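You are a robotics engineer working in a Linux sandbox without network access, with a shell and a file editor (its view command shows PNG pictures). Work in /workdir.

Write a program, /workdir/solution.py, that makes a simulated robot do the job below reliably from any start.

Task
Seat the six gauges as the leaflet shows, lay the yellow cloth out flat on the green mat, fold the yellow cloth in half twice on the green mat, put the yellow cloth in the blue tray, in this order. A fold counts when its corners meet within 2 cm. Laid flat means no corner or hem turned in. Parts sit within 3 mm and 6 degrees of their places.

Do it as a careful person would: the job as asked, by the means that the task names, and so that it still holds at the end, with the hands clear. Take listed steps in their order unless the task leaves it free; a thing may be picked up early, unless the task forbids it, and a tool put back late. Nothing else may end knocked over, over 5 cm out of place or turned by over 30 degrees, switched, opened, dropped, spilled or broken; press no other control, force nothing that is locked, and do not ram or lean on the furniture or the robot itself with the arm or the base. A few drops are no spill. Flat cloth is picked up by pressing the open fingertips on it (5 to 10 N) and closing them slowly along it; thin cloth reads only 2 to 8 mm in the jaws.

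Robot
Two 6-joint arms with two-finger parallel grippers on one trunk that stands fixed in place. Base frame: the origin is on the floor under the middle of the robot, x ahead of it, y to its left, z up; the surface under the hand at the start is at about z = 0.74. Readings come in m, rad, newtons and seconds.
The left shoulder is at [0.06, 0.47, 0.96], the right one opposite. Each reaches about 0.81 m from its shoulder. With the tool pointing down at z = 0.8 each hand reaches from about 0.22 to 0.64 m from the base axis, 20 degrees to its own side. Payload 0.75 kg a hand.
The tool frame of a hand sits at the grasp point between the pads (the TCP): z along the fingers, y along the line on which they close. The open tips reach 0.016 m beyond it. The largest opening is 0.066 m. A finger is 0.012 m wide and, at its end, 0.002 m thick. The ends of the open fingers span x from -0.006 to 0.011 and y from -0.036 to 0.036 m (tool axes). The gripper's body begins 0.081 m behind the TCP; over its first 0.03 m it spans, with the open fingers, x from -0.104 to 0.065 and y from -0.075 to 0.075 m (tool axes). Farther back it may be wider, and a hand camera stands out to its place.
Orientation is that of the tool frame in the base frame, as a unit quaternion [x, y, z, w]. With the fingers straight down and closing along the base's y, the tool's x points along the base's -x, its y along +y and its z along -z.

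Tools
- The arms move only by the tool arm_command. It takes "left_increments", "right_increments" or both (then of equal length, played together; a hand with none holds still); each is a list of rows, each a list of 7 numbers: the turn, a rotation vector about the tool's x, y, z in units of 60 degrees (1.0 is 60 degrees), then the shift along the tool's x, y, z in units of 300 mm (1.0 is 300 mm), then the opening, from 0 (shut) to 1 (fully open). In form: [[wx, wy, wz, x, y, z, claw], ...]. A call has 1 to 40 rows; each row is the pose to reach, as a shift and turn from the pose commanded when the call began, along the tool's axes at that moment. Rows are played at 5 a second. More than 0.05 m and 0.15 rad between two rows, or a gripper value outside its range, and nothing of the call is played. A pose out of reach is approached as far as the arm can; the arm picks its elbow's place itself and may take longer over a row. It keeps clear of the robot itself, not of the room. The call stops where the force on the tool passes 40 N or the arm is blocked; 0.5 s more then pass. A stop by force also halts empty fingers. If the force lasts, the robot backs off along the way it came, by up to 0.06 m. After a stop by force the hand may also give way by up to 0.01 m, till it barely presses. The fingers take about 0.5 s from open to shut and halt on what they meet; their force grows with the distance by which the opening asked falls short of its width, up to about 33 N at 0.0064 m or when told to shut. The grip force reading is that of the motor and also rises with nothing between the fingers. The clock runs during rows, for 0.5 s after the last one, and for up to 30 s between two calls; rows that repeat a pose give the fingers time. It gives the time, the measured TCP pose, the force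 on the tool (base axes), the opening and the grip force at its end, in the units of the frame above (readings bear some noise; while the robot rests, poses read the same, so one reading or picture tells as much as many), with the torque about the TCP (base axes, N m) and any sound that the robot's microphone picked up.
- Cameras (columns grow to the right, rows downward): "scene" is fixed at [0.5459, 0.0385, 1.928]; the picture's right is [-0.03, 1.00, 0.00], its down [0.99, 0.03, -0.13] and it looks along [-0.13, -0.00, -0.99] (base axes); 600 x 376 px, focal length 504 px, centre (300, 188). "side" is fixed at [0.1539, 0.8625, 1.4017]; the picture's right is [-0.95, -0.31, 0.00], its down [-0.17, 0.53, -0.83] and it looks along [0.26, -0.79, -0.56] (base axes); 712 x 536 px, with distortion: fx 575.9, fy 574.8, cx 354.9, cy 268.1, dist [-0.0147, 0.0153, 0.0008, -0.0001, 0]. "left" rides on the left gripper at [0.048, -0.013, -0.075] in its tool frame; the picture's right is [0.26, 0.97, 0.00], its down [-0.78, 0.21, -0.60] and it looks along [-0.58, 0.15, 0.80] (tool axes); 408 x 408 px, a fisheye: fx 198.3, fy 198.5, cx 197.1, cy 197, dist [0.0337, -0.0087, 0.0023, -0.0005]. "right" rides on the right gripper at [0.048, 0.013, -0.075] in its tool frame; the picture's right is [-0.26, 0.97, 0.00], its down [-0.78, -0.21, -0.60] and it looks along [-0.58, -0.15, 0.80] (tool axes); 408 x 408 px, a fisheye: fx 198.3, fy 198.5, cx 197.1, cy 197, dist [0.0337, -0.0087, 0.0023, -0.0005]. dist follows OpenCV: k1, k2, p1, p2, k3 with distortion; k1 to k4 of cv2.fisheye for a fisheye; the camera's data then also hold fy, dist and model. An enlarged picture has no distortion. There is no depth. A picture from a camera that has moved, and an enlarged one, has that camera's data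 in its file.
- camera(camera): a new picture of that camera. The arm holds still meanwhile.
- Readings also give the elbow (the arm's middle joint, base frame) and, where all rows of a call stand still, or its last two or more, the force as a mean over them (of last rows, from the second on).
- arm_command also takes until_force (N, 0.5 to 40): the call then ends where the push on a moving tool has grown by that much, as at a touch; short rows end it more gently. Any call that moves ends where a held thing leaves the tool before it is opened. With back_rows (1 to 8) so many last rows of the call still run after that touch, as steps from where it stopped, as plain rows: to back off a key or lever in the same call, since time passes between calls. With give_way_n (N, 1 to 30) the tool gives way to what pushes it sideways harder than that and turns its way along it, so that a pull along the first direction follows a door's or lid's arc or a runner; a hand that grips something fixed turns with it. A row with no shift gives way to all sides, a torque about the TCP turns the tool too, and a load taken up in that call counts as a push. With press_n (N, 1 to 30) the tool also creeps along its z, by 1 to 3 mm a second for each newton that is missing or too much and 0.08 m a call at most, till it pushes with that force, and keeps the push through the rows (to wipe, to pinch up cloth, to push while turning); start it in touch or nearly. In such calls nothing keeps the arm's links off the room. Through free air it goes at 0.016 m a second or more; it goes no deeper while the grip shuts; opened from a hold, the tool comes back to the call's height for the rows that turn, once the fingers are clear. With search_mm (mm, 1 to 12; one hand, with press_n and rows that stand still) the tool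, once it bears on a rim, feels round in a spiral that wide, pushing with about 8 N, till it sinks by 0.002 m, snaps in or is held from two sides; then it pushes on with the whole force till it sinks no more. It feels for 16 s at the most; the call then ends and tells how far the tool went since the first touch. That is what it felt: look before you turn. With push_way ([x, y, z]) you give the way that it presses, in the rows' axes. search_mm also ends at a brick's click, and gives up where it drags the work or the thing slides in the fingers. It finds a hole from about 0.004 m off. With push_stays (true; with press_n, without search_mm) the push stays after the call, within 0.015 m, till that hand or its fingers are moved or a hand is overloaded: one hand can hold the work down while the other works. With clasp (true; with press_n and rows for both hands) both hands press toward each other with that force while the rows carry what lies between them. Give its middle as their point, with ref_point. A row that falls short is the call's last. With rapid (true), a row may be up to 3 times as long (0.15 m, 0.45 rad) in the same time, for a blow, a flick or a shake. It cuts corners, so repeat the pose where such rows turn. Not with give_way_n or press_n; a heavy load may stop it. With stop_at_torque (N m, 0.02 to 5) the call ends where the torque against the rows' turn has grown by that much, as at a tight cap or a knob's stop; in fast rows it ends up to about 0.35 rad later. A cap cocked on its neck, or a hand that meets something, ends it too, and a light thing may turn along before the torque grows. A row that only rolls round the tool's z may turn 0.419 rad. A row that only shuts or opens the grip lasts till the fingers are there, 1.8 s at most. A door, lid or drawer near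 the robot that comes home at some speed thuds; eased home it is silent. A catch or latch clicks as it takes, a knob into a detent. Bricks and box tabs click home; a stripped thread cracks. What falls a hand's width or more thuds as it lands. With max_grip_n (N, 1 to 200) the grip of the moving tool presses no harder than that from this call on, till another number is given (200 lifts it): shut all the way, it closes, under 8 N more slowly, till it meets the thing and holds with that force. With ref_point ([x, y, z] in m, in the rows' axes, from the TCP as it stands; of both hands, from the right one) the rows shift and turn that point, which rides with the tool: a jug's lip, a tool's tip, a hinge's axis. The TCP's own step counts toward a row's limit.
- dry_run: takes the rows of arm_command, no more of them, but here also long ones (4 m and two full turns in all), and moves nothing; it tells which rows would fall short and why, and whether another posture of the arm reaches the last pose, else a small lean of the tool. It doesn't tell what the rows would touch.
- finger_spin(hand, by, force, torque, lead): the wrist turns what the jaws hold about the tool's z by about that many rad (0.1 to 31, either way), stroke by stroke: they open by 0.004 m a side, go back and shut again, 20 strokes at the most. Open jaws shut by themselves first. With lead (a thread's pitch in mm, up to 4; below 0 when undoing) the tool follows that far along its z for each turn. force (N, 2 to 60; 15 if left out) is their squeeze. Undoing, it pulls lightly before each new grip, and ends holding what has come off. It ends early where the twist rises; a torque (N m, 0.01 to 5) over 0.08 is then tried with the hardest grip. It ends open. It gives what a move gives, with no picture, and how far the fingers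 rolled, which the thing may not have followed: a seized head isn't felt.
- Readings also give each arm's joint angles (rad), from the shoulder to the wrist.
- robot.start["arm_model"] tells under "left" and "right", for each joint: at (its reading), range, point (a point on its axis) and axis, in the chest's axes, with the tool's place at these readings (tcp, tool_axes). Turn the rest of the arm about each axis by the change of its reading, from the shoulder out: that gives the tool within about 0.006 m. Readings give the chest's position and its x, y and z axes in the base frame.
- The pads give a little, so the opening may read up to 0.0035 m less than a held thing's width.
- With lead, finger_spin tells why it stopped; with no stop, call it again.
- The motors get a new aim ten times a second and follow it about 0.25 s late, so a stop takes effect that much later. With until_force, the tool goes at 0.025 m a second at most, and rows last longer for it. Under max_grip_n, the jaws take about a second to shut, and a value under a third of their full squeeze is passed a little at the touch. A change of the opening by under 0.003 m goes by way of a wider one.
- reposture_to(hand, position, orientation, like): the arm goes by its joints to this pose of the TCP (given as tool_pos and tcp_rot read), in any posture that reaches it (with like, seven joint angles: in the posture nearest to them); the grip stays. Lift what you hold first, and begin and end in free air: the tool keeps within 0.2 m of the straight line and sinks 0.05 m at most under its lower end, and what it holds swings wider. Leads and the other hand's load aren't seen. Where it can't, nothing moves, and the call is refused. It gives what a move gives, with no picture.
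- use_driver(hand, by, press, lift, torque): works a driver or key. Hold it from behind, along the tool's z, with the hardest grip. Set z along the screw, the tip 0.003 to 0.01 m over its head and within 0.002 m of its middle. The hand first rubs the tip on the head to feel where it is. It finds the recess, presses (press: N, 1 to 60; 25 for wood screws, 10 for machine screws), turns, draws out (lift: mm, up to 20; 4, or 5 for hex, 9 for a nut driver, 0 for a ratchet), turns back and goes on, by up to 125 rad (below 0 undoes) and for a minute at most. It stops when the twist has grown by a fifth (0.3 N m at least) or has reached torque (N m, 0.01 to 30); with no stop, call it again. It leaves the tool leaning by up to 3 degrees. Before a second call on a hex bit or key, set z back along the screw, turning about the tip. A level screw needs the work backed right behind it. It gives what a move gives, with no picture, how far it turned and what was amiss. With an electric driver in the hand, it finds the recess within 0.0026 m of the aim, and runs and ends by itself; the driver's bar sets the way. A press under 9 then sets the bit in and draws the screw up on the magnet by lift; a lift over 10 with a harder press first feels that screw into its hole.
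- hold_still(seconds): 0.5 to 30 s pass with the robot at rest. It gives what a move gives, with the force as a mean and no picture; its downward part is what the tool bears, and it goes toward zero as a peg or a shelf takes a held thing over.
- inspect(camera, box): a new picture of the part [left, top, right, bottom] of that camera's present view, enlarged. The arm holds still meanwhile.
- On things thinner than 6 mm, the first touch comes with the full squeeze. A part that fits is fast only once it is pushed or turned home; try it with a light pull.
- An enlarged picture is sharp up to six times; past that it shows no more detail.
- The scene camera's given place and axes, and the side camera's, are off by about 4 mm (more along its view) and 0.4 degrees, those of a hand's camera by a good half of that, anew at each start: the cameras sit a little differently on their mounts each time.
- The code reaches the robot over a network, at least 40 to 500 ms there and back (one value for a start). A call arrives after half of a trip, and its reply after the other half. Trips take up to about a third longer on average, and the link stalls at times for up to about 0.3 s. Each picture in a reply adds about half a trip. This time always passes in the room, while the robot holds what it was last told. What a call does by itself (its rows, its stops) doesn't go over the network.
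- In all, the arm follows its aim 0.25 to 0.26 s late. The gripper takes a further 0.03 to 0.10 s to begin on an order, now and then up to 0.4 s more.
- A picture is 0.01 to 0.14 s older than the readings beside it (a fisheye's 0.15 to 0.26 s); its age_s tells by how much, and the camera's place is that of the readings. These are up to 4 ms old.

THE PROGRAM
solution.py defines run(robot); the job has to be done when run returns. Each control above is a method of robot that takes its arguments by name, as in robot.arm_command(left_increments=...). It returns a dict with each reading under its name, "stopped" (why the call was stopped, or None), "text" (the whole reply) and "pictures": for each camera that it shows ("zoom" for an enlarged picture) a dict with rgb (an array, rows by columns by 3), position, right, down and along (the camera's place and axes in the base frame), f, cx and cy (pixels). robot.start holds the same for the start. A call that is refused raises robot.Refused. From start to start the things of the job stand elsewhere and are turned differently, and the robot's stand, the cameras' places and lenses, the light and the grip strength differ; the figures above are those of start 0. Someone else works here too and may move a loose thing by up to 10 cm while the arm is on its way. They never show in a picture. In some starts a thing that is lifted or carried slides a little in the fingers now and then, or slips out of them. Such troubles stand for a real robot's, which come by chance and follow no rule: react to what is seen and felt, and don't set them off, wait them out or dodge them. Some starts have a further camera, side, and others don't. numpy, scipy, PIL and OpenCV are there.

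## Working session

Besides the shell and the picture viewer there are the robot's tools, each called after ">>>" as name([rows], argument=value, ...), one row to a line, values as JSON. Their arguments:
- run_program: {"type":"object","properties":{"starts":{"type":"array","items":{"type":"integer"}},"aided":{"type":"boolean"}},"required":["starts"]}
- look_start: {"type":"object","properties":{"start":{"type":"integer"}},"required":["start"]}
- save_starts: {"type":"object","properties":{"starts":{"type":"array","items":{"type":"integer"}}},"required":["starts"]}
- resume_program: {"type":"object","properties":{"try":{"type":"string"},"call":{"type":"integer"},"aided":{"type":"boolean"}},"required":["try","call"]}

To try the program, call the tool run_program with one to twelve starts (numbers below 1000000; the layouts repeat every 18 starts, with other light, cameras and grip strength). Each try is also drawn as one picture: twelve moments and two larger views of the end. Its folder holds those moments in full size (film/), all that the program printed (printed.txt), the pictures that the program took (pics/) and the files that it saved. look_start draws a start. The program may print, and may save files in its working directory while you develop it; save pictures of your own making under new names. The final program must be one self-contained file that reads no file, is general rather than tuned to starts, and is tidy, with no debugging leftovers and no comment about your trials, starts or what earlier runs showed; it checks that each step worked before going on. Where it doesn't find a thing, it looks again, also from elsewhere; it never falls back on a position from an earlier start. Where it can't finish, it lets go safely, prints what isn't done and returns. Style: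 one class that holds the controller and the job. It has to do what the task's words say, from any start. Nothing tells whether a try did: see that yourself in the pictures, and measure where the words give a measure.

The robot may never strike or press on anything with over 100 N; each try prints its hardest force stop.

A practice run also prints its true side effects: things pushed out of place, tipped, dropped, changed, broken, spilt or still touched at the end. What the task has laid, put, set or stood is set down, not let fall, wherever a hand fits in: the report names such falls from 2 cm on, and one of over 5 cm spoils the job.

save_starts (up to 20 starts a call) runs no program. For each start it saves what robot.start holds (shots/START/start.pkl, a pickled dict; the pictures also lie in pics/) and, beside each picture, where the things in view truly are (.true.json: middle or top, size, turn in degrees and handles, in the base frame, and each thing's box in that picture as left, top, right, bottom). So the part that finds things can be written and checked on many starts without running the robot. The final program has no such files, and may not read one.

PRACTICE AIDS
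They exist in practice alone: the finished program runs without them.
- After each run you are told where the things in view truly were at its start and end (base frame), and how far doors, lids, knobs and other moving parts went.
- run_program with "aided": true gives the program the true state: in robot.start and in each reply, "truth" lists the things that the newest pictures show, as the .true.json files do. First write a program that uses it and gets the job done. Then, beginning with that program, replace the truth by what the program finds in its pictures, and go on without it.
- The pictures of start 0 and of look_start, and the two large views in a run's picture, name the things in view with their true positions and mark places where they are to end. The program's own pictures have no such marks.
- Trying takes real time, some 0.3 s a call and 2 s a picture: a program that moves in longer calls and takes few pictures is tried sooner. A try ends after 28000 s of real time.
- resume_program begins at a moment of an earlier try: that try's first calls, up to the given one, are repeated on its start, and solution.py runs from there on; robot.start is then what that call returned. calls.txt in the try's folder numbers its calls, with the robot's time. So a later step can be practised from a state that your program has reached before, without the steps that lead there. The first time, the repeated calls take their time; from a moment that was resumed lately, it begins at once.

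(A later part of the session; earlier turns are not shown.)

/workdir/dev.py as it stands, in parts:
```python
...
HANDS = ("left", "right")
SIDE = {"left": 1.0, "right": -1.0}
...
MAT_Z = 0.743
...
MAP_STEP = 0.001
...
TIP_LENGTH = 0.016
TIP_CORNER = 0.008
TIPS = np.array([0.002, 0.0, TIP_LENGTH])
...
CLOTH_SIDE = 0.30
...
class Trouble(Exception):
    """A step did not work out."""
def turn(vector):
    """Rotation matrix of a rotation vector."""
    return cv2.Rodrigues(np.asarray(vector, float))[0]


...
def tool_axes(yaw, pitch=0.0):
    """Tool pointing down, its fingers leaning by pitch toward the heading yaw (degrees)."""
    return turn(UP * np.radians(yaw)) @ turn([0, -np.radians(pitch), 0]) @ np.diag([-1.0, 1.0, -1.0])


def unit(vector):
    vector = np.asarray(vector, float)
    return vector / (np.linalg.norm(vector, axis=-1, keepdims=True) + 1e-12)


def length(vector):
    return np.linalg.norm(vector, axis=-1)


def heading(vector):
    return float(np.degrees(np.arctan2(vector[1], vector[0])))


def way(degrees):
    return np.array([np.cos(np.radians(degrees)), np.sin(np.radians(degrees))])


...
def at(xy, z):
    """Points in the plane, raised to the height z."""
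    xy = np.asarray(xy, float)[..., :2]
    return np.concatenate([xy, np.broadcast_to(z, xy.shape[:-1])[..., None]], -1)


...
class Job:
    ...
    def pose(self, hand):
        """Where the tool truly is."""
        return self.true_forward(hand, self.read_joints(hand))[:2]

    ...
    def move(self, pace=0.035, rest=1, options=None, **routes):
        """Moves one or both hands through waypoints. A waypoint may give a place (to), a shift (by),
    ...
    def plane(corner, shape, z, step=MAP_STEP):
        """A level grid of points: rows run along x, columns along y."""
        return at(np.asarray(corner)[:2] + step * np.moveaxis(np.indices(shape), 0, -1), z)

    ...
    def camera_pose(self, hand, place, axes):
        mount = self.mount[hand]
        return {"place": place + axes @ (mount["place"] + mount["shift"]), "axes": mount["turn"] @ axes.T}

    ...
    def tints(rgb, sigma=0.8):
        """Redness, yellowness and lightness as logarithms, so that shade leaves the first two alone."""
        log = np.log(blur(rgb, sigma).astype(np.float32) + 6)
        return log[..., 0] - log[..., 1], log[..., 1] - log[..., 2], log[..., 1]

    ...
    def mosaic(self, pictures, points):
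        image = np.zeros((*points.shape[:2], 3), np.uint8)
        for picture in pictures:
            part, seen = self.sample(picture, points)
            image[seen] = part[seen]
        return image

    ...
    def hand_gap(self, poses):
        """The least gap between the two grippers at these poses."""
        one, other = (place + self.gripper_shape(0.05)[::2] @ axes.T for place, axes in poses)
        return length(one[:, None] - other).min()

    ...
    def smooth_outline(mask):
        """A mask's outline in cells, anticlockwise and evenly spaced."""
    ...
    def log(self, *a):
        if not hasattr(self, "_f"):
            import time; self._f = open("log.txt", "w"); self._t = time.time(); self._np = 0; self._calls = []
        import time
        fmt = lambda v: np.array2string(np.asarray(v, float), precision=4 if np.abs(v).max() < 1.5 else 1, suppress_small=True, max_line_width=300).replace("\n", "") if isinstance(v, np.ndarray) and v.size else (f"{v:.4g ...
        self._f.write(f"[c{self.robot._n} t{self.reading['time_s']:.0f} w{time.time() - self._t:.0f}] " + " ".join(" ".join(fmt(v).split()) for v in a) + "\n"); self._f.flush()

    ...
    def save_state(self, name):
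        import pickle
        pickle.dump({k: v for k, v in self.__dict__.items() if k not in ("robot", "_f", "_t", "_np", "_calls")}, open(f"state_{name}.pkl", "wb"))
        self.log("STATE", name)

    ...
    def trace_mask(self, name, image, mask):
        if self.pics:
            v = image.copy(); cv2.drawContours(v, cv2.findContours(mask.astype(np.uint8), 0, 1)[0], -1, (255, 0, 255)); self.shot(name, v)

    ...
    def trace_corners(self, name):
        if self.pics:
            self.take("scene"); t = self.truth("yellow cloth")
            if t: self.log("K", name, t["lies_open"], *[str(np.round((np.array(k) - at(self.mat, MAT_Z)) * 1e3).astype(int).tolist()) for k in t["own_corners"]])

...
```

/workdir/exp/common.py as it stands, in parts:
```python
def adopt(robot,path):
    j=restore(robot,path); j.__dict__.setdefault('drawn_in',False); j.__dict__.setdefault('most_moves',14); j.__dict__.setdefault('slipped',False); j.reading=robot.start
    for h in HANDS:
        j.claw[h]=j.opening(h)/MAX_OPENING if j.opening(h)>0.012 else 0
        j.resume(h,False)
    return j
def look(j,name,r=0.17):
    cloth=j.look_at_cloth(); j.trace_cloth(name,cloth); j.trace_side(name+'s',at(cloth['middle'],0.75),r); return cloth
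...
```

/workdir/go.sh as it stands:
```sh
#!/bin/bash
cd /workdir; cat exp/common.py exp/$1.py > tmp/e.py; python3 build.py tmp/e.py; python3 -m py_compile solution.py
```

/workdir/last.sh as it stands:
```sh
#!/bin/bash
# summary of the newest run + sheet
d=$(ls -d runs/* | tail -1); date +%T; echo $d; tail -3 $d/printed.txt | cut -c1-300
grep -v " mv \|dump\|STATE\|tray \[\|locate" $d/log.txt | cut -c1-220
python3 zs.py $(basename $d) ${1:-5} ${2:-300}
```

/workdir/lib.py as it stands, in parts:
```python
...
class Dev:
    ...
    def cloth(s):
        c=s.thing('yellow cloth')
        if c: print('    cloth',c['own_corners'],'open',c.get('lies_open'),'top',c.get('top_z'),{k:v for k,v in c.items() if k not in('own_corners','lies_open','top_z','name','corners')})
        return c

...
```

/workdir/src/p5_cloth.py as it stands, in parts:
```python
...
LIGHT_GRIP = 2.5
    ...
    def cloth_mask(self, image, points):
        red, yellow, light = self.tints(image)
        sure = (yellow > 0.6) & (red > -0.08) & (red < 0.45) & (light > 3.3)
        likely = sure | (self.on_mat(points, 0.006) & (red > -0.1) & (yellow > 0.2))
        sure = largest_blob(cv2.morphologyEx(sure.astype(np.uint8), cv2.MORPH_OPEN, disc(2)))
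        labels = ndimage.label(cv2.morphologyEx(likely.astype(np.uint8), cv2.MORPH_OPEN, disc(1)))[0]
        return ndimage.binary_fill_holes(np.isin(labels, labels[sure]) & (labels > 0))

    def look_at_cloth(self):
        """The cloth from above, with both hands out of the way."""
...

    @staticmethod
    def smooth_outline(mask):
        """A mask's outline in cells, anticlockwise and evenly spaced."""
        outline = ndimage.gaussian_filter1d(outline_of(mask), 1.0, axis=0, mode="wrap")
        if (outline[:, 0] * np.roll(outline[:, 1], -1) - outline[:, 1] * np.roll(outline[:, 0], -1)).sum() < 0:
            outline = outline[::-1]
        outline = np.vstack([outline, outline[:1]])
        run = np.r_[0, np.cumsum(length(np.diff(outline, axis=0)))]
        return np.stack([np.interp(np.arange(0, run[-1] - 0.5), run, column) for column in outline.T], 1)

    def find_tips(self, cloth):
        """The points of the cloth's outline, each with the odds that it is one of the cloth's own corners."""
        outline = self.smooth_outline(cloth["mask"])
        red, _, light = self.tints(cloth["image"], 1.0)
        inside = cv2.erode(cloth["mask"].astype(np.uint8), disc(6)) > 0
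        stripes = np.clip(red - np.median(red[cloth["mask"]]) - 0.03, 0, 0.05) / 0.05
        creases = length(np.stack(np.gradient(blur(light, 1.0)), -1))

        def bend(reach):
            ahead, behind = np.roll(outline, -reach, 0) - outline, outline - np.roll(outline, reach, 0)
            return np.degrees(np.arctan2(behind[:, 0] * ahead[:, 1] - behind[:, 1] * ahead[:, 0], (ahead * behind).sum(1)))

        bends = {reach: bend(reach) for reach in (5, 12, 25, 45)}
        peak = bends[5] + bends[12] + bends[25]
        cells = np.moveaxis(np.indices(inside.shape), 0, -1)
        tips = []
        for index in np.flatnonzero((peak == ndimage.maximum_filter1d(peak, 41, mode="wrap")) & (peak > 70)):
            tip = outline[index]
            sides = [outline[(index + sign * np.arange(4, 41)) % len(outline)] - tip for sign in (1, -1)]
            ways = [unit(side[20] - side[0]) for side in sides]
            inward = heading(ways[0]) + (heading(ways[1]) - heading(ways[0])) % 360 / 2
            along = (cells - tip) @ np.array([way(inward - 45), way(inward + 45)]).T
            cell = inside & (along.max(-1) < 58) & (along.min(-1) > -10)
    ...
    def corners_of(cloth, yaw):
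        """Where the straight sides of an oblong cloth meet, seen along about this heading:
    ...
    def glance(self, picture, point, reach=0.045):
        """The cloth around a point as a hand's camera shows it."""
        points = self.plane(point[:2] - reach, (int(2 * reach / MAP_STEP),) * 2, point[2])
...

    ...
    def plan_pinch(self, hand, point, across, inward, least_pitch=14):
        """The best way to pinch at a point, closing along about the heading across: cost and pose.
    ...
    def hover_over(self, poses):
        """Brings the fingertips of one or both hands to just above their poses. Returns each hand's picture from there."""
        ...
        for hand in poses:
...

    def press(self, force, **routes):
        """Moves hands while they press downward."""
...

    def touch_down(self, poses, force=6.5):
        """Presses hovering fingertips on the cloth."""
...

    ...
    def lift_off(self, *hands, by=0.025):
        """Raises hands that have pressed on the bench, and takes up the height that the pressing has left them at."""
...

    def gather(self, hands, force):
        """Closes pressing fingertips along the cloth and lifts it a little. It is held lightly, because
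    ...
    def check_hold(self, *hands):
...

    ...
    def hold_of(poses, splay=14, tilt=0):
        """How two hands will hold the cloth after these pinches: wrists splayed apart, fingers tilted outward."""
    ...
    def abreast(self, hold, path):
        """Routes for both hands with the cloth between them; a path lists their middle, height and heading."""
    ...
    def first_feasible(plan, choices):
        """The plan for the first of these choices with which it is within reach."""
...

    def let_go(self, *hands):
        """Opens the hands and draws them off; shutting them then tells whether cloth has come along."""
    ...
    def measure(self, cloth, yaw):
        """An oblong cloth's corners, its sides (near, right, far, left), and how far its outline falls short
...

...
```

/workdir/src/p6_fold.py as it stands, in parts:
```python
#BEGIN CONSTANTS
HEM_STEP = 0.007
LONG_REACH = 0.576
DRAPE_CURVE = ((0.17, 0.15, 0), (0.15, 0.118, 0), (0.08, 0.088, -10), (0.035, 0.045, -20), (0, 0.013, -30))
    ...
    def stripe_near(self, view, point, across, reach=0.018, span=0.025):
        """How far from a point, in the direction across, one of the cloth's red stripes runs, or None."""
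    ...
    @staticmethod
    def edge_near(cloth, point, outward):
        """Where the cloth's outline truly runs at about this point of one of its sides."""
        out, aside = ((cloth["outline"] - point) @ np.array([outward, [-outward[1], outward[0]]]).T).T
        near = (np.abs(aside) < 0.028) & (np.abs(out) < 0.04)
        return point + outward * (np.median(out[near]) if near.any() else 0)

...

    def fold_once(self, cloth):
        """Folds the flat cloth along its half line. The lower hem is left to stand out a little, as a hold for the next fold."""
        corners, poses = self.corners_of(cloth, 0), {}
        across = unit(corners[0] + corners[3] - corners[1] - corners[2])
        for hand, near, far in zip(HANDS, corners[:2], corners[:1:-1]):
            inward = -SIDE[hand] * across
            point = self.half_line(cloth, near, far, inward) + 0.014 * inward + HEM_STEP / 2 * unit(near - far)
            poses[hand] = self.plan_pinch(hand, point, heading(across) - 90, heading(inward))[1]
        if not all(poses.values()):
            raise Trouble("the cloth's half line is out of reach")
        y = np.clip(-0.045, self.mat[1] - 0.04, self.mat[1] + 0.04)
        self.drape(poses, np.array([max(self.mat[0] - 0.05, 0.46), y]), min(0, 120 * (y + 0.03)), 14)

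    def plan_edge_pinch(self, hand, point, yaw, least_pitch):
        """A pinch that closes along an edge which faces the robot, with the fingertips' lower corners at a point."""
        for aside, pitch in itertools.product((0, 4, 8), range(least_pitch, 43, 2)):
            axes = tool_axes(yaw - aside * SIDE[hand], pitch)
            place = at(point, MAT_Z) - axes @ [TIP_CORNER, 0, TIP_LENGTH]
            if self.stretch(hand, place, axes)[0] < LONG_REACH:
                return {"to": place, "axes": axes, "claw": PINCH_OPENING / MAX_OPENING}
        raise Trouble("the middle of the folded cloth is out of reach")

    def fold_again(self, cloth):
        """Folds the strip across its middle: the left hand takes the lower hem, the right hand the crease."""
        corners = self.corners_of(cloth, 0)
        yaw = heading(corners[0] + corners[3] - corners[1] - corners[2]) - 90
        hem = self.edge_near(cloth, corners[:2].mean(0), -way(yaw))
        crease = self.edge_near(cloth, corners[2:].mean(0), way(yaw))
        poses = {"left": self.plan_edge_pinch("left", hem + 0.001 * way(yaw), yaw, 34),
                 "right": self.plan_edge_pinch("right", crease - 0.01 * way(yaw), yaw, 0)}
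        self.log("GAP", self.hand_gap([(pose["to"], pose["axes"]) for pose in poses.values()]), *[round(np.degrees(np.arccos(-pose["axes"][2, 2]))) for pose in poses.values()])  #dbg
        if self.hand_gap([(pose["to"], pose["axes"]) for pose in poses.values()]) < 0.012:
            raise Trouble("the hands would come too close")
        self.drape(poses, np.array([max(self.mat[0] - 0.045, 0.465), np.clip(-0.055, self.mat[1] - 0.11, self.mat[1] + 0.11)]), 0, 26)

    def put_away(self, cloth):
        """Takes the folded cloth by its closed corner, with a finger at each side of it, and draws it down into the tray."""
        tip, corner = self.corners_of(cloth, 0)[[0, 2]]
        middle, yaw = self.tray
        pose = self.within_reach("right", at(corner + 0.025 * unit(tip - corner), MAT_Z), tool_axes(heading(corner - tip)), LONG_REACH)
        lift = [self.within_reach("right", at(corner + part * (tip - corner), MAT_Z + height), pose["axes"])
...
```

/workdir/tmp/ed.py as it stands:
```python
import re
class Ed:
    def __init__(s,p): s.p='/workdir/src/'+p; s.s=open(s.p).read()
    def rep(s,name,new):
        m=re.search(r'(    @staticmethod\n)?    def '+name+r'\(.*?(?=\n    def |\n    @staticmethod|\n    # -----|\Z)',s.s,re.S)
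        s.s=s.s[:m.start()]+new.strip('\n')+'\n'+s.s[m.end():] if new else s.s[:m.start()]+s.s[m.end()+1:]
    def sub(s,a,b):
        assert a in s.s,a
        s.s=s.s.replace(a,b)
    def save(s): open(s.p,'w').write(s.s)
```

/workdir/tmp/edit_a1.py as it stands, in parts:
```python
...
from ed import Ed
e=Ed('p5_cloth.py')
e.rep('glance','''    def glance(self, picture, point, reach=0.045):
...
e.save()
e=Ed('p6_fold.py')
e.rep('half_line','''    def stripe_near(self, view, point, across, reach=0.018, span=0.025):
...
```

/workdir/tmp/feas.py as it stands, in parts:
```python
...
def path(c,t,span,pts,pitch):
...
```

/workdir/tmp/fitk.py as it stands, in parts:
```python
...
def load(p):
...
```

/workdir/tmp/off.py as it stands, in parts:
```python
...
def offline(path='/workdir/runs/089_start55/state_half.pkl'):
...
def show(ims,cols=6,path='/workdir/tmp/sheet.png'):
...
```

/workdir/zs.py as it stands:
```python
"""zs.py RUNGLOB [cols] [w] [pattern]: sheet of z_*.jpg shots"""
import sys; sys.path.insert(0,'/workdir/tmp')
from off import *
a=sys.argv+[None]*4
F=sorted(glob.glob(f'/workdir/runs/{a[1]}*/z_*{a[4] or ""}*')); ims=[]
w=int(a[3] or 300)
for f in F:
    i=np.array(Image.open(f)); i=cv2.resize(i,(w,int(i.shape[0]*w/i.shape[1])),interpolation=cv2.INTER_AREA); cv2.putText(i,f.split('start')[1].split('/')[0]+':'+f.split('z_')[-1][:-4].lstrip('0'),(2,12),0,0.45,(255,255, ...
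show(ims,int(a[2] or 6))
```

```bash
cd /workdir && cat > tmp/edit_a2.py <<'EOF'
import sys; sys.path.insert(0,'tmp')
from ed import Ed
e=Ed('p5_cloth.py')
e.rep('glance','''    def glance(self, hand, picture, point, reach=0.045):
        """The cloth around a point as a hand's camera shows it, placed where the arm reckons its hand to be."""
        points = self.plane(point[:2] - reach, (int(2 * reach / MAP_STEP),) * 2, point[2])
        image = self.mosaic([dict(picture, **self.camera_pose(hand, *self.pose(hand)))], points)
        view = {"image": image, "origin": point[:2] - reach, "mask": self.cloth_mask(image, points)}
        self.trace_mask("g" + hand[0], image, view["mask"])  #dbg
        return view
''')
e.save()
e=Ed('p6_fold.py')
e.sub("HEM_STEP = 0.007\n","HEM_STEP = 0.008\nSTRIPE_STEP = 0.0775\nTWO_LAYERS = 0.0042\n")
e.rep('edge_near','''    @staticmethod
    def edge_near(view, point, outward):
        """Where the cloth's outline truly runs at about this point of one of its sides."""
        outs, runs = np.arange(-0.03, 0.0301, MAP_STEP), np.arange(-0.022, 0.0221, MAP_STEP)
        points = point[:2] + outs[:, None, None] * outward + runs[:, None] * [-outward[1], outward[0]]
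        inside = ndimage.map_coordinates(view["mask"].astype(np.uint8), np.moveaxis((points - view["origin"]) / MAP_STEP, -1, 0), order=0) > 0
        ends = [outs[column].max() for column in inside.T if column.any()]
        return point[:2] + outward * (np.median(ends) if ends else 0)

    def middle_of_side(self, cloth, first, last):
        """The point that halves a side between two corners in anticlockwise order, and the side's outward direction."""
        along = unit(last - first)
        outward = np.array([along[1], -along[0]])
        point = self.edge_near(cloth, (first + last) / 2, outward)
        return point + along * (self.stripe_near(cloth, point - 0.025 * outward, along) or 0), outward

    def pinch_half_line(self, poses, hem=None):
        """Pinches the cloth with both hands, each set on the middle stripe by its own camera.
        If the outward direction of a hem is given, the left fingertips are also set on the very edge of it."""
        for hand, picture in self.hover_over(poses).items():
            place, axes = poses[hand]["to"], poses[hand]["axes"]
            point, across = at(place + axes @ [TIP_CORNER, 0, TIP_LENGTH], MAT_Z + 0.003), unit(axes[:2, 1])
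            view = self.glance(hand, picture, point)
            shift = across * (self.stripe_near(view, point, across, 0.012) or 0)
            if hem is not None and hand == "left":
                shift += np.clip((self.edge_near(view, point, hem) - point[:2]) @ hem - 0.002, -0.008, 0.008) * hem
            self.log("recentre", hand, shift * 1e3)  #dbg
            poses[hand]["to"] = place + at(shift, 0)
        self.touch_down(poses)
        self.gather(poses, LIGHT_GRIP)
        self.check_hold(*HANDS)
''')
e.rep('drape','''    def plan_drape(self, poses, crease, yaw, splay):
        """Routes that lift the cloth by two pinches, so that it hangs double, and lay it outward until its crease is at a place."""
        hold = self.hold_of(poses)

        def step(middle, height, facing, tilt):
            axes = {hand: turn([0, -np.radians(tilt), 0]) @ turn([-np.radians(splay) * SIDE[hand], 0, 0])
                    @ tool_axes(heading(poses[hand]["axes"][:, 1]) - 90 - hold.yaw) for hand in HANDS}
            return self.abreast(hold._replace(span=0.98 * hold.span, axes=axes), [(middle, MAT_Z + height, facing)])

        start = crease - DRAPE_CURVE[0][0] * way(yaw)
        steps = [step(hold.middle + part * (start - hold.middle), 0.155, hold.yaw + turned * (yaw - hold.yaw), 0)
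                 for part, turned in ((0.2, 0.08), (0.5, 0.35), (0.75, 0.7))]
        steps += [self.first_feasible(lambda tilt: step(crease - back * way(yaw), height, yaw, tilt), range(most, 21, 5))
                  for back, height, most in DRAPE_CURVE]
        return {hand: [step[hand][0] for step in steps] for hand in HANDS}

    def drape(self, routes):
        self.trace_corners("pinched")  #dbg
        self.move(pace=0.02, rest=4, **{hand: route[:4] for hand, route in routes.items()})
        self.check_hold(*HANDS)
        self.trace_corners("hanging")  #dbg
        self.move(pace=0.02, **{hand: route[4:] for hand, route in routes.items()})
        self.let_go(*HANDS)
''')
e.rep('fold_once','''    def fold_once(self, cloth):
        """Folds the flat cloth along its half line, into a strip whose hems face the robot."""
        corners, poses = self.corners_of(cloth, 0), {}
        across = unit(corners[0] + corners[3] - corners[1] - corners[2])
        for hand, side in zip(HANDS, ([3, 0], [1, 2])):
            point, outward = self.middle_of_side(cloth, *corners[side])
            poses[hand] = self.plan_pinch(hand, point - 0.014 * outward, heading(across) - 90, heading(-outward))[1]
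        if not all(poses.values()):
            raise Trouble("the cloth's half line is out of reach")
        y = np.clip(-0.045, self.mat[1] - 0.03, self.mat[1] + 0.03)
        routes = self.plan_drape(poses, np.array([max(self.mat[0] - 0.035, 0.46), y]), min(0, 120 * (y + 0.03)), 14)
        self.pinch_half_line(poses)
        self.drape(routes)

    def layer_offsets(self, cloth):
        """How far the strip's upper layer falls short of the lower one at its left and right end, and how far
        to the left it lies. The stripes on the upper layer tell."""
        corners = self.corners_of(cloth, 0)
        along = unit(corners[3] - corners[2])
        outward, parts, shorts = np.array([along[1], -along[0]]), np.array([0.125, 0.375, 0.625, 0.875]), []
        for part in parts:
            crease = self.edge_near(cloth, corners[3] + part * (corners[2] - corners[3]), outward)
            slide = self.stripe_near(cloth, crease - STRIPE_STEP * outward, outward, 0.03)
            if slide is None:
                raise Trouble("the folded cloth does not show its stripes")
            shorts.append(2 * slide)
        aside = self.stripe_near(cloth, corners[:2].mean(0) + 0.04 * unit(corners[2:].sum(0) - corners[:2].sum(0)), along, 0.025, 0.02) or 0
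        self.log("OFFSETS", np.array(shorts) * 1e3, np.polyval(np.polyfit(parts, shorts, 1), [0, 1]) * 1e3, 2.6 * aside * 1e3)  #dbg
        return np.polyval(np.polyfit(parts, shorts, 1), [0, 1]), 2.6 * aside

    def slide_layer(self, cloth, shorts, aside):
        """Drags the strip's upper layer with pressing fingertips until the lower hem just stands out as a hold."""
        corners, poses, shifts = self.corners_of(cloth, 0), {}, {}
        yaw = heading(corners[3] - corners[2]) - 90
        for hand, part in zip(HANDS, (0.2, 0.8)):
            excess = np.interp(part, [0, 1], shorts) - HEM_STEP
            point = corners[3] + part * (corners[2] - corners[3]) - (0.095 if excess > 0 else 0.045) * way(yaw)
            poses[hand] = self.plan_pinch(hand, point, yaw + 90, yaw)[1]
            shifts[hand] = -excess * way(yaw) - aside * way(yaw + 90)
        if not all(poses.values()):
            raise Trouble("the folded cloth is out of reach")
        self.hover_over(poses)
        self.touch_down(poses, 4)
        start = {hand: self.pose(hand) for hand in HANDS}
        start = {hand: place + axes @ TIPS for hand, (place, axes) in start.items()}
        for _ in range(3):
            now = {hand: self.pose(hand) for hand in HANDS}
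            rests = {hand: shifts[hand] - (place + axes @ TIPS - start[hand])[:2] for hand, (place, axes) in now.items()}
            self.log("slide", *[rest * 1e3 for rest in rests.values()])  #dbg
            if max(map(length, rests.values())) < 0.002:
                break
            self.press(4, **{hand: [{"by": at(rest, 0)}, {"rows": 2}] for hand, rest in rests.items()})
        self.lift_off(*HANDS)
''')
e.rep('fold_again','''    def fold_again(self, cloth):
        """Folds the strip across its middle: the left hand takes both hems, the right hand the crease."""
        corners = self.corners_of(cloth, 0)
        (hem, near), (crease, far) = self.middle_of_side(cloth, *corners[:2]), self.middle_of_side(cloth, *corners[2:])
        yaw = heading(far - near)
        poses = {"left": self.plan_edge_pinch("left", hem - 0.002 * near, yaw, 34),
                 "right": self.plan_edge_pinch("right", crease - 0.01 * far, yaw, 0)}
        self.log("GAP", self.hand_gap([(pose["to"], pose["axes"]) for pose in poses.values()]), *[round(np.degrees(np.arccos(-pose["axes"][2, 2]))) for pose in poses.values()])  #dbg
        if self.hand_gap([(pose["to"], pose["axes"]) for pose in poses.values()]) < 0.012:
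            raise Trouble("the hands would come too close")
        routes = self.plan_drape(poses, np.array([max(self.mat[0] - 0.045, 0.465), np.clip(-0.055, self.mat[1] - 0.11, self.mat[1] + 0.11)]), 0, 26)
        self.pinch_half_line(poses, near)
        self.drape(routes)
''')
e.save()
EOF
python3 tmp/edit_a2.py && cat > exp/e55.py <<'EOF'
def run(robot):
    import json
    v=json.load(open('/workdir/tmp/variant.json'))
    j=adopt(robot,'/workdir/runs/'+v['state']); j.pics=True
    if not v.get('half'):
        j.fold_once(j.look_at_cloth())
    for k in range(3):
        c=look(j,'h',0.17); corners(j,'half'); j.log(*j.measure(c,0)[1:]); j.save_state('half%d'%k)
        s,a=j.layer_offsets(c)
        if np.abs(s-HEM_STEP).max()<0.0045 and abs(a)<0.007 or k==2: break
        j.slide_layer(c,s,a)
    j.fold_again(c)
    c=look(j,'q',0.12); corners(j,'quarter'); j.log(*j.measure(c,0)[1:]); j.save_state('quarter')
EOF
echo '{"state":"078_start55/state_b1.pkl"}' > tmp/variant.json; ./go.sh e55; python3 - <<'EOF'
import sys; sys.path.insert(0,'/workdir/tmp')
from off import *
j=offline(); j.log=lambda *a: print(*a)
for f in ['099_start55/d_0021','112_start55/d_0029','114_start55/d_0028']:
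    c=pickle.load(open(f'/workdir/runs/{f}_cloth.pkl','rb'))['cloth']; j.layer_offsets(c)
    k=j.corners_of(c,0); print(j.middle_of_side(c,*k[:2]),j.middle_of_side(c,*k[2:]))
c=pickle.load(open(f'/workdir/runs/114_start55/d_0003_cloth.pkl','rb'))['cloth'];k=j.corners_of(c,0); print(k,j.middle_of_side(c,*k[[3,0]]),j.middle_of_side(c,*k[[1,2]]))
EOF
```

```text
stripe 3.469446951953614e-17 0.03547605443574253
stripe 3.469446951953614e-17 0.035294627437417986
stripe -0.0009999999999999662 0.03561807561210137
stripe 3.469446951953614e-17 0.032013110474239714
stripe 0.0020000000000000365 0.030068945132980945
OFFSETS [ 6.9388939e-14  6.9388939e-14 -2.0000000e+00  6.9388939e-14] [-0.1 -0.9] 5.200000000000095
stripe -0.001999999999999967 0.029651479526220714
stripe 0.0020000000000000365 0.03297802431411409
(array([0.35099979, 0.02884519]), array([-1.00000000e+00,  2.70965399e-06])) (array([0.50249141, 0.0285429 ]), array([ 0.99996831, -0.00796163]))
stripe 0.015000000000000048 0.030026282663634468
stripe 0.014000000000000047 0.032255267451818476
stripe 0.011000000000000044 0.03503011633430975
stripe 0.005000000000000039 0.03461841514015121
stripe 0.009000000000000043 0.02838520932760119
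OFFSETS [30. 28. 22. 10.] [35.7  9.3] 23.400000000000112
stripe -0.0069999999999999715 0.017626004923334604
stripe 0.004000000000000038 0.03147348783089923
(array([0.33572003, 0.0050954 ]), array([-0.99929441, -0.03755897])) (array([ 4.88590162e-01, -2.18650583e-04]), array([ 0.99914171, -0.04142276]))
stripe 0.014000000000000047 0.035049094452826696
stripe 0.01600000000000005 0.03554878163765715
stripe 0.014000000000000047 0.03465885093035809
stripe 0.01600000000000005 0.03346376352139854
stripe 0.005000000000000039 0.02839711833532957
OFFSETS [28. 32. 28. 32.] [28.4 31.6] 13.000000000000101
stripe -0.002999999999999968 0.01916035985186773
stripe 0.0030000000000000374 0.028572667470848606
(array([ 0.31606818, -0.01401626]), array([-0.99921908, -0.03951242])) (array([ 0.47154137, -0.01048105]), array([ 0.99997333, -0.00730288]))
stripe 0.00600000000000004 0.02798250373828018
stripe -0.003999999999999969 0.02856248880541659
[[ 0.36344151  0.15073913]
 [ 0.35365262 -0.14490272]
 [ 0.64637633 -0.1560777 ]
 [ 0.66311518  0.1429264 ]] (array([0.50728038, 0.14698914]), array([0.02606195, 0.99966033])) (array([ 0.49601738, -0.15033762]), array([-0.03814808, -0.9992721 ]))
```

```bash
cd /workdir && cat > tmp/s2.py <<'EOF'
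import sys; sys.path.insert(0,'tmp')
from off import *
j=offline(); seen=set(); ims=[]
for f in sorted(glob.glob('runs/*/d_*cloth.pkl')):
    try: d=pickle.load(open(f,'rb'))
    except Exception: continue
    c=d['cloth']; t=d['truth']
    if not t or 'image' not in c or t.get('lies_open',0)<0.975: continue
    T=np.array(t['own_corners'])[:,:2]
    if tuple(T[0].round(2)) in seen: continue
    seen.add(tuple(T[0].round(2)))
    c['outline']=c['origin']+MAP_STEP*j.smooth_outline(c['mask'])
    k=j.corners_of(c,0); k=k[[length(k-p).argmin() for p in T]]
    H=cv2.getPerspectiveTransform(((k-c['origin'])/MAP_STEP)[:,::-1].astype(np.float32),np.float32([[10,10],[310,10],[310,310],[10,310]]))
    im=cv2.warpPerspective(c['image'],H,(321,321)); ims.append(im)
    r=j.tints(im)[0]; out=[]
    for p in (r[40:280].mean(0),r[:,40:280].mean(1)):
        q=ndimage.gaussian_filter1d(p,1.5)-ndimage.gaussian_filter1d(p,7)
        out.append([int(a+q[a:a+40].argmax()-10) for a in (65,140,215)])
    print(f[5:],t['lies_open'],out,(length(np.roll(k,-1,0)-k)*1e3).round())
show(ims[:6],6)
EOF
python3 tmp/s2.py
```

```text
029_start0/d_0083_cloth.pkl 0.98 [[75, 151, 227], [76, 152, 227]] [297. 289. 295. 299.]
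029_start0/d_0094_cloth.pkl 0.98 [[75, 151, 227], [76, 152, 227]] [295. 293. 294. 297.]
029_start0/d_0112_cloth.pkl 0.98 [[76, 152, 227], [76, 151, 226]] [297. 292. 295. 292.]
029_start5/d_0186_cloth.pkl 0.99 [[77, 153, 228], [77, 153, 227]] [295. 293. 290. 298.]
034_start1/d_0028_cloth.pkl 0.98 [[79, 157, 232], [77, 153, 228]] [290. 297. 290. 297.]
048_start55/d_0345_cloth.pkl 0.98 [[78, 155, 228], [76, 152, 227]] [299. 296. 294. 293.]
048_start57/d_0250_cloth.pkl 0.98 [[78, 155, 229], [77, 155, 230]] [297. 295. 298. 288.]
048_start58/d_0485_cloth.pkl 0.98 [[78, 155, 229], [78, 156, 229]] [295. 296. 297. 286.]
048_start65/d_0494_cloth.pkl 0.98 [[77, 153, 227], [74, 151, 227]] [297. 294. 295. 297.]
064_start54/d_0045_cloth.pkl 0.99 [[75, 152, 227], [77, 153, 228]] [295. 295. 296. 295.]
077_start55/d_0023_cloth.pkl 0.98 [[77, 153, 229], [79, 155, 229]] [287. 292. 299. 301.]
078_start55/d_0020_cloth.pkl 0.99 [[76, 152, 228], [78, 154, 228]] [291. 292. 301. 300.]
078_start55/d_0039_cloth.pkl 1.0 [[77, 153, 228], [77, 153, 228]] [293. 296. 300. 299.]
086_start55/d_0021_cloth.pkl 0.99 [[77, 153, 228], [79, 156, 230]] [288. 292. 303. 299.]
088_start57/d_0171_cloth.pkl 0.98 [[73, 149, 225], [77, 153, 227]] [297. 281. 290. 303.]
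088_start57/d_0209_cloth.pkl 0.98 [[74, 149, 225], [78, 155, 231]] [294. 285. 297. 302.]
```

```bash
cd /workdir && cat > tmp/edit_a3.py <<'EOF'
import sys; sys.path.insert(0,'tmp')
from ed import Ed
e=Ed('p6_fold.py')
e.sub("STRIPE_STEP = 0.0775\n","STRIPE_STEP = 0.0755\nSTRIPE_BIAS = 0.0025\n")
e.rep('middle_of_side','''    def find_stripe_bias(self, cloth):
        """Notes how far ahead and to the left of the flat cloth's middle its stripes cross."""
        corners = self.corners_of(cloth, 0)
        middle, ahead = corners.mean(0), unit(corners[2:].sum(0) - corners[:2].sum(0))
        axes = np.array([ahead, [-ahead[1], ahead[0]]])
        slides = [[self.stripe_near(cloth, middle + part * STRIPE_STEP * across, across, 0.015, 0.12) or 0 for part in (-1, 1)] for across in axes]
        self.stripe_bias = np.clip(1.5 * np.mean(slides, 1), -STRIPE_BIAS, STRIPE_BIAS)
        self.log("BIAS", np.array(slides) * 1e3, self.stripe_bias * 1e3)  #dbg

    def middle_of_side(self, cloth, first, last):
        """Where the middle stripe meets the side between two corners in anticlockwise order, and the side's outward direction."""
        along = unit(last - first)
        outward = np.array([along[1], -along[0]])
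        point = self.edge_near(cloth, (first + last) / 2, outward)
        return point + along * (self.stripe_near(cloth, point - 0.025 * outward, along) or 0), outward
''')
e.sub('''    def pinch_half_line(self, poses, hem=None):
        """Pinches the cloth with both hands, each set on the middle stripe by its own camera.''','''    def pinch_half_line(self, poses, bias, hem=None):
        """Pinches the cloth with both hands, each set on its half line by the stripe that its own camera shows, less a bias.''')
e.sub("shift = across * (self.stripe_near(view, point, across, 0.012) or 0)","shift = across * (self.stripe_near(view, point, across, 0.012) or 0) - bias")
e.sub("        self.pinch_half_line(poses)\n","        self.find_stripe_bias(cloth)\n        self.pinch_half_line(poses, self.stripe_bias[0] * way(heading(across) - 90))\n")
e.sub("self.pinch_half_line(poses, near)","self.pinch_half_line(poses, self.stripe_bias[1] * way(yaw + 90), near)")
e.sub("crease - STRIPE_STEP * outward, outward, 0.03)","crease - (STRIPE_STEP - self.stripe_bias[0]) * outward, outward, 0.03)")
e.sub('''        aside = self.stripe_near(cloth, corners[:2].mean(0) + 0.04 * unit(corners[2:].sum(0) - corners[:2].sum(0)), along, 0.025, 0.02) or 0
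''','''        middle = corners[:2].mean(0) + 0.04 * unit(corners[2:].sum(0) - corners[:2].sum(0)) + self.stripe_bias[1] * along
        aside = self.stripe_near(cloth, middle, along, 0.025, 0.02) or 0
''')
e.save()
EOF
python3 tmp/edit_a3.py && echo '        self.stripe_bias = np.zeros(2)' >> src/init.txt && ./go.sh e55; python3 - <<'EOF'
import sys; sys.path.insert(0,'/workdir/tmp')
from off import *
j=offline(); j.log=lambda *a: a[0]!='stripe' and print(*a)
c=pickle.load(open(f'/workdir/runs/114_start55/d_0003_cloth.pkl','rb'))['cloth']; j.find_stripe_bias(c)
for f in ['099_start55/d_0021','112_start55/d_0029','114_start55/d_0028']:
    c=pickle.load(open(f'/workdir/runs/{f}_cloth.pkl','rb'))['cloth']; j.layer_offsets(c)
EOF
```

```text
BIAS [[-2.00000000e+00 -4.00000000e+00]
 [ 2.00000000e+00  3.46944695e-14]] [-2.5  1.5]
OFFSETS [ 6.9388939e-14  6.9388939e-14 -2.0000000e+00  2.0000000e+00] [-0.8  0.8] 9.020562075079397e-14
OFFSETS [32. 28. 24. 10.] [37.5  9.5] 18.20000000000011
OFFSETS [30. 32. 28. 32.] [30.1 30.9] 7.8000000000000975
```

>>> resume_program(try="078_start55", call=290, aided=true)

```text
start 55: the program ran to its end; ended at 654 s after 83 calls; force stops 0; side effects: none; picture: runs/115_start55/film.png
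truly, at the start (base frame, m): green plug gauge middle [0.341, 0.231, 0.778], turned -74.0 degrees; orange plug gauge middle [0.33, 0.326, 0.778], turned -102.0 degrees; blue plug gauge middle [0.43, 0.564, 0.778], turned 67.0 degrees; black plug gauge middle [0.47, 0.445, 0.778], turned -1.0 degrees; small ring gauge middle [0.372, 0.417, 0.748], turned -155.0 degrees; large ring gauge middle [0.526, 0.507, 0.75], turned 5.0 degrees; yellow cloth middle [0.414, -0.378, 0.759], its own corners [[0.354, -0.329, 0.765], [0.393, -0.428, 0.742], [0.354, -0.422, 0.741], [0.449, -0.274, 0.741]], 19% lying open; green mat top [0.511, 0.02, 0.743], turned 90.0 degrees; cloth tray top [0.636, -0.315, 0.744], turned -90.0 degrees; gauge stand middle [0.586, 0.355, 0.762], turned -90.0 degrees; blue tray middle [0.636, -0.315, 0.755], turned -90.0 degrees
truly, at the end (base frame, m): green plug gauge middle [0.614, 0.43, 0.792], turned 6.0 degrees; orange plug gauge middle [0.615, 0.382, 0.792], turned -141.0 degrees; blue plug gauge middle [0.616, 0.331, 0.792], turned 80.0 degrees; black plug gauge middle [0.617, 0.279, 0.792], turned -47.0 degrees; small ring gauge middle [0.56, 0.4, 0.778], turned -152.0 degrees; large ring gauge middle [0.561, 0.308, 0.78], turned -27.0 degrees; yellow cloth middle [0.389, -0.078, 0.754], its own corners [[0.38, -0.092, 0.744], [0.34, 0.016, 0.745], [0.342, 0.022, 0.744], [0.39, -0.073, 0.744]], 29% lying open; green mat top [0.511, 0.02, 0.743], turned 90.0 degrees; cloth tray top [0.636, -0.315, 0.744], turned -90.0 degrees
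```

```bash
cd /workdir && ./last.sh 7 270 | grep -v " stripe "
```

```text
09:04:42
runs/115_start55
[c3 t536 w1] BIAS [[-2. -4.] [ 2. 0.]] [-2.5 1.5]
[c6 t541 w8] recentre left [ 3.5 -0.1]
[c6 t541 w8] recentre right [ 3.5 -0.2]
[c14 t553 w33] PINCH l3.0mm/3N r3.0mm/3N
[c17 t553 w36] K pinched 0.88 [127, -184, 2] [-124, -175, 1] [-115, 121, 1] [139, 110, 1]
[c19 t559 w47] K hanging 0.09 [-183, -178, 16] [-188, -175, 25] [-207, 114, 12] [-188, 113, 14]
[c27 t573 w71] CLOTH h area 0.4993 rect [154.5 298.9] 0 mid [-0.0965 -0.0288]
[c27 t573 w71] TRUE 0.51 0.755 gaps [ 4. 294. 295. 294. 295. 2.] z [1. 3. 3. 1.]
[c30 t573 w73] K half 0.51 [-164, -180, 1] [-161, -180, 3] [-165, 114, 3] [-164, 115, 1]
[c30 t573 w73] [0.2983 0.1485 0.2966 0.1506] [0.0046 0.006 0.0001 0.0004]
[c30 t573 w73] OFFSETS [2. 0. 0. 4.] [0.3 2.7] 9.021e-14
[c35 t582 w85] slide [ 7.2 -0. ] [ 5.8 -0. ]
[c36 t584 w89] slide [0.4 2.7] [-0.9 -3.5]
[c37 t585 w92] slide [0.1 2.8] [-0.7 -3.1]
[c42 t592 w103] CLOTH h area 0.5025 rect [154.7 300.9] 0 mid [-0.0962 -0.0285]
[c42 t592 w103] TRUE 0.51 0.756 gaps [ 9. 295. 295. 293. 293. 9.] z [1. 3. 4. 1.]
[c44 t592 w104] K half 0.51 [-164, -180, 1] [-155, -178, 3] [-156, 115, 4] [-164, 115, 1]
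[c44 t592 w104] [0.2998 0.1485 0.2975 0.1508] [0.0059 0.0059 0.0004 0.0013]
[c44 t592 w104] OFFSETS [18. 14. 12. 12.] [18. 10.] 2.6
[c49 t601 w113] slide [-8.4 -2.6] [-3.6 -2.6]
[c50 t602 w117] slide [-5.8 1.8] [-2.9 -3. ]
[c51 t605 w123] slide [-3.3 7.9] [-3.4 -2.7]
[c56 t613 w136] CLOTH h area 0.5006 rect [153.5 300. ] 1 mid [-0.0968 -0.0292]
[c56 t613 w136] TRUE 0.51 0.759 gaps [ 9. 293. 295. 291. 293. 4.] z [1. 2. 2. 1.]
[c58 t613 w137] K half 0.51 [-164, -180, 1] [-155, -178, 2] [-167, 113, 2] [-164, 115, 1]
[c58 t613 w137] [0.2986 0.1485 0.2977 0.1507] [0.0026 0.0065 0.0006 0.0005]
[c58 t613 w137] OFFSETS [0. 4. 4. 4.] [0.6 5.4] 2.6
[c58 t613 w137] GAP 0.01676 34 24
[c61 t618 w143] recentre left [ 0.0056 -1.5 ]
[c61 t618 w143] recentre right [ 0. -2.5]
[c68 t630 w172] PINCH l2.6mm/3N r2.3mm/3N
[c71 t630 w176] K pinched 0.48 [-157, -179, 1] [-151, -161, 2] [-172, 90, 2] [-160, 115, 1]
[c73 t637 w195] K hanging 0.15 [-129, -117, 1] [-203, -28, 15] [-191, -6, 13] [-118, -93, 1]
[c81 t653 w217] CLOTH q area 0.2739 rect [160.9 185.9] -3 mid [-0.1068 -0.0832]
[c81 t653 w217] TRUE 0.29 0.792 gaps [115. 120. 21. 6. 102. 106.] z [1. 2. 1. 1.]
[c83 t653 w218] K quarter 0.29 [-128, -117, 1] [-168, -9, 2] [-166, -3, 1] [-118, -98, 1]
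[c83 t653 w218] [0.1987 0.1615 0.1346 0.1494] [0.0041 0.0283 0.0044 0.0028]
```

View /workdir/tmp/sheet.png

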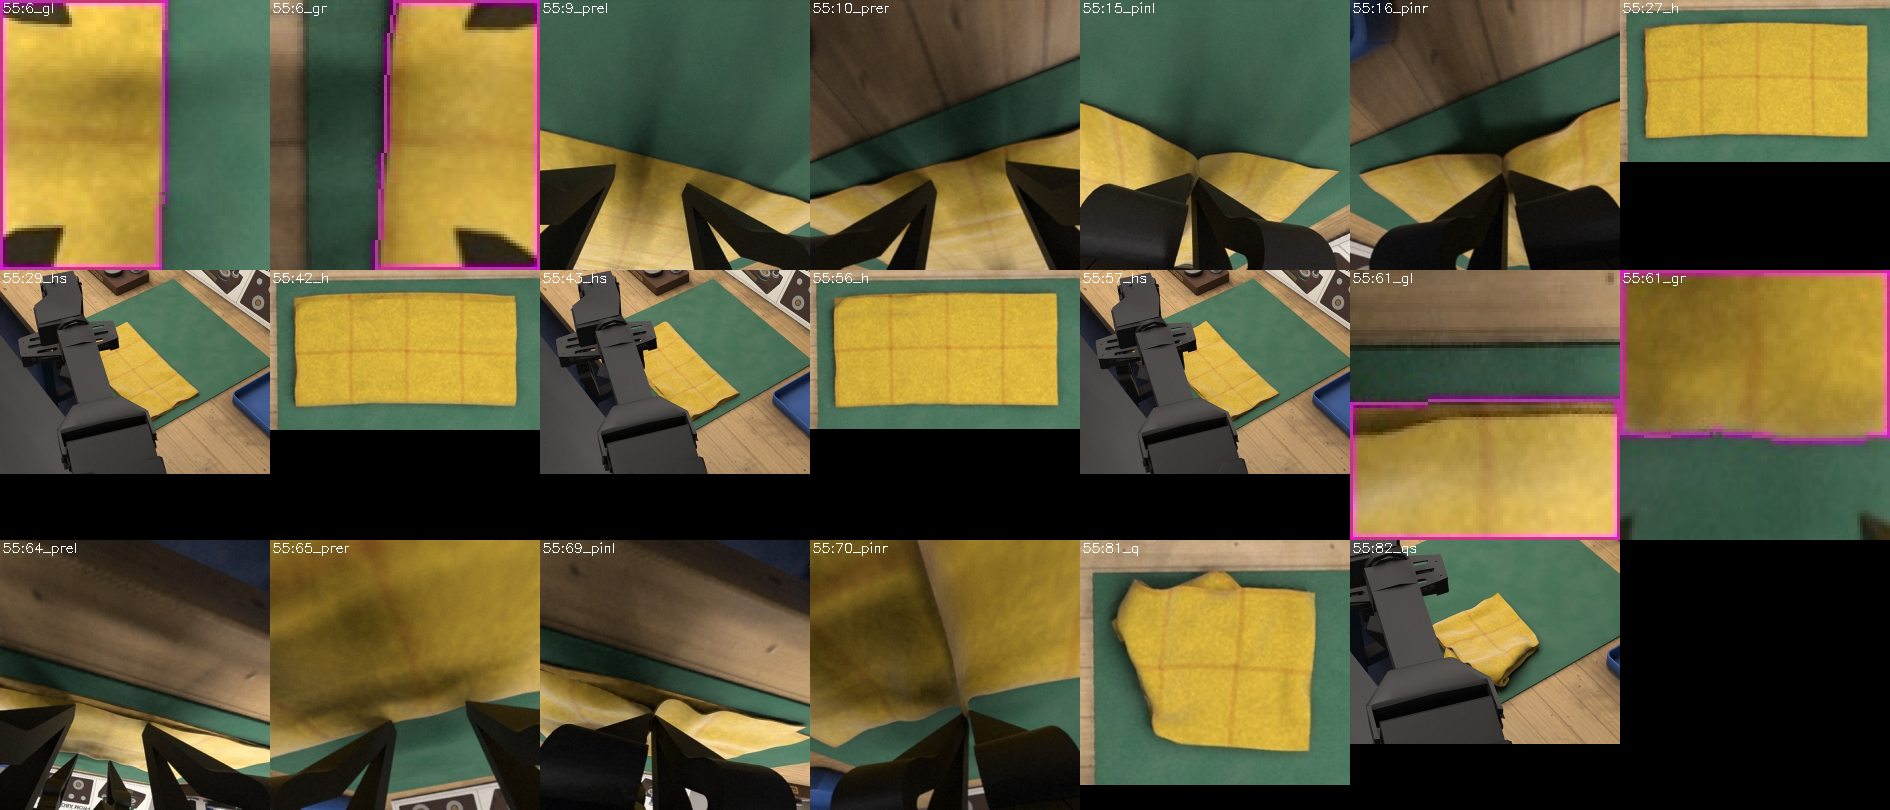

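```bash
cd /workdir && cat > tmp/edit_a4.py <<'EOF'
import sys; sys.path.insert(0,'tmp')
from ed import Ed
e=Ed('p6_fold.py')
e.rep('layer_offsets','''    def layer_offsets(self, cloth):
        """How far the strip's upper layer falls short of the lower one at its left and right end, and how far
        to the left it lies. The stripes on the upper layer tell."""
        corners = self.corners_of(cloth, 0)
        along = unit(corners[3] - corners[2])
        outward, parts, shorts = np.array([along[1], -along[0]]), np.array([0.125, 0.375, 0.625, 0.875]), []
        for part in parts:
            hem, crease = (self.edge_near(cloth, left + part * (right - left), sign * outward)
                           for left, right, sign in ((*corners[:2], -1), (*corners[:1:-1], 1)))
            width = (crease - hem) @ outward
            stripe = hem + (STRIPE_STEP + self.stripe_bias[0]) * outward
            slide = self.stripe_near(cloth, stripe + 0.015 * outward, outward, 0.025)
            if slide is None:
                raise Trouble("the folded cloth does not show its stripes")
            shorts.append(slide + 0.015 if slide > -0.011 else slide + 0.015 + min(0, CLOTH_SIDE + 0.002 - 2 * width))
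        middle = corners[:2].mean(0) + 0.04 * unit(corners[2:].sum(0) - corners[:2].sum(0)) + self.stripe_bias[1] * along
        aside = self.stripe_near(cloth, middle, along, 0.025, 0.02) or 0
        self.log("OFFSETS", np.array(shorts) * 1e3, np.polyval(np.polyfit(parts, shorts, 1), [0, 1]) * 1e3, 2.6 * aside * 1e3)  #dbg
        return np.polyval(np.polyfit(parts, shorts, 1), [0, 1]), 2.6 * aside
''')
s=open('src/p6_fold.py').read()
e.save()
s=open('src/p6_fold.py').read()
a=s.index("        start = {hand: self.pose(hand) for hand in HANDS}"); b=s.index("        self.lift_off(*HANDS)\n",a)
s=s[:a]+'''        self.press(4, **{hand: [{"by": at(shift, 0)}, {"rows": 2}] for hand, shift in shifts.items()})\n'''+s[b:]
open('src/p6_fold.py','w').write(s)
EOF
python3 tmp/edit_a4.py && echo '{"state":"115_start55/state_half1.pkl","half":1}' > tmp/variant.json && ./go.sh e55; python3 - <<'EOF'
import sys; sys.path.insert(0,'/workdir/tmp')
from off import *
j=offline('/workdir/runs/115_start55/state_half1.pkl'); j.log=lambda *a: a[0]!='stripe' and print(*[np.round(x,1) for x in a[1:]])
for f in ['099_start55/d_0021','112_start55/d_0029','114_start55/d_0028','115_start55/d_0027','115_start55/d_0042','115_start55/d_0056']:
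    c=pickle.load(open(f'/workdir/runs/{f}_cloth.pkl','rb'))['cloth']; j.layer_offsets(c)
EOF
grep -n "" runs/115_start55/calls.txt | sed -n '332,338p' | cut -c1-120
```

```text
[-1. -1. -2.  0.] [-1.4 -0.6] 0.0
[28. 18.  9.  2.] [31.7 -3.2] 18.2
[24. 22. 19. 19.] [24.6 17.4] 7.8
[ 0.  0. -1.  0.] [-0.  -0.4] 0.0
[8. 6. 6. 5.] [8.1 4.5] 2.6
[-1.  1.  1.  0.] [-0.3  0.9] 2.6
332:332 592.4 s inspect
333:333 592.7 s inspect
334:334 592.9 s camera
335:335 596.8 s arm_command
336:336 596.9 s camera
337:337 597.5 s camera
338:338 599.3 s arm_command
```

```bash
cd /workdir && sed -i 's/^STRIPE_STEP = 0.0755/STRIPE_STEP = 0.0745/' src/p6_fold.py && ./go.sh e55
```

```text
(no output)
```

>>> resume_program(try="115_start55", call=334, aided=true)

```text
start 55: the program ran to its end; ended at 636 s after 29 calls; force stops 0; side effects: none; picture: runs/116_start55/film.png
truly, at the start (base frame, m): green plug gauge middle [0.341, 0.231, 0.778], turned -74.0 degrees; orange plug gauge middle [0.33, 0.326, 0.778], turned -102.0 degrees; blue plug gauge middle [0.43, 0.564, 0.778], turned 67.0 degrees; black plug gauge middle [0.47, 0.445, 0.778], turned -1.0 degrees; small ring gauge middle [0.372, 0.417, 0.748], turned -155.0 degrees; large ring gauge middle [0.526, 0.507, 0.75], turned 5.0 degrees; yellow cloth middle [0.414, -0.378, 0.759], its own corners [[0.354, -0.329, 0.765], [0.393, -0.428, 0.742], [0.354, -0.422, 0.741], [0.449, -0.274, 0.741]], 19% lying open; green mat top [0.511, 0.02, 0.743], turned 90.0 degrees; cloth tray top [0.636, -0.315, 0.744], turned -90.0 degrees; gauge stand middle [0.586, 0.355, 0.762], turned -90.0 degrees; blue tray middle [0.636, -0.315, 0.755], turned -90.0 degrees
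truly, at the end (base frame, m): green plug gauge middle [0.614, 0.43, 0.792], turned 6.0 degrees; orange plug gauge middle [0.615, 0.382, 0.792], turned -141.0 degrees; blue plug gauge middle [0.616, 0.331, 0.792], turned 80.0 degrees; black plug gauge middle [0.617, 0.279, 0.792], turned -47.0 degrees; small ring gauge middle [0.56, 0.4, 0.778], turned -152.0 degrees; large ring gauge middle [0.561, 0.308, 0.78], turned -27.0 degrees; yellow cloth middle [0.413, -0.07, 0.757], its own corners [[0.332, 0.02, 0.744], [0.356, -0.048, 0.749], [0.414, -0.054, 0.744], [0.332, -0.004, 0.746]], 28% lying open; green mat top [0.511, 0.02, 0.743], turned 90.0 degrees; cloth tray top [0.636, -0.315, 0.744], turned -90.0 degrees
```

```bash
cd /workdir && ./last.sh 5 360 | grep -v " stripe "
```

```text
09:08:00
runs/116_start55
[c2 t593 w1] CLOTH h area 0.5026 rect [154.9 300.8] 0 mid [-0.0962 -0.0285]
[c2 t593 w1] TRUE 0.51 0.756 gaps [ 9. 295. 295. 293. 293. 9.] z [1. 3. 4. 1.]
[c4 t593 w2] K half 0.51 [-164, -180, 1] [-155, -178, 3] [-156, 115, 4] [-164, 115, 1]
[c4 t593 w2] [0.2996 0.1486 0.2976 0.1507] [0.0059 0.0059 0.0003 0.0013]
[c4 t593 w2] OFFSETS [9. 7. 7. 6.] [9.1 5.5] 2.6
[c4 t593 w2] GAP 0.0167 34 24
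[c7 t598 w5] recentre left [ 0.0052 -1.5 ]
[c7 t598 w5] recentre right [ 0. -2.5]
[c14 t612 w30] PINCH l2.6mm/4N r2.6mm/3N
[c17 t612 w33] K pinched 0.41 [-169, -163, 1] [-152, -147, 3] [-154, 84, 3] [-166, 96, 1]
[c19 t618 w45] K hanging 0.12 [-228, -15, 15] [-226, -78, 49] [-138, -82, 82] [-226, -32, 14]
[c27 t634 w65] CLOTH q area 0.2733 rect [165.4 167. ] 4 mid [-0.1041 -0.0821]
[c27 t634 w65] TRUE 0.28 0.791 gaps [ 72. 110. 24. 59. 50. 96.] z [1. 6. 1. 3.]
[c29 t634 w66] K quarter 0.28 [-176, -5, 1] [-152, -73, 6] [-94, -79, 1] [-176, -29, 3]
[c29 t634 w66] [0.1673 0.1743 0.1538 0.1364] [0.0071 0.0095 0.0127 0.0016]
```

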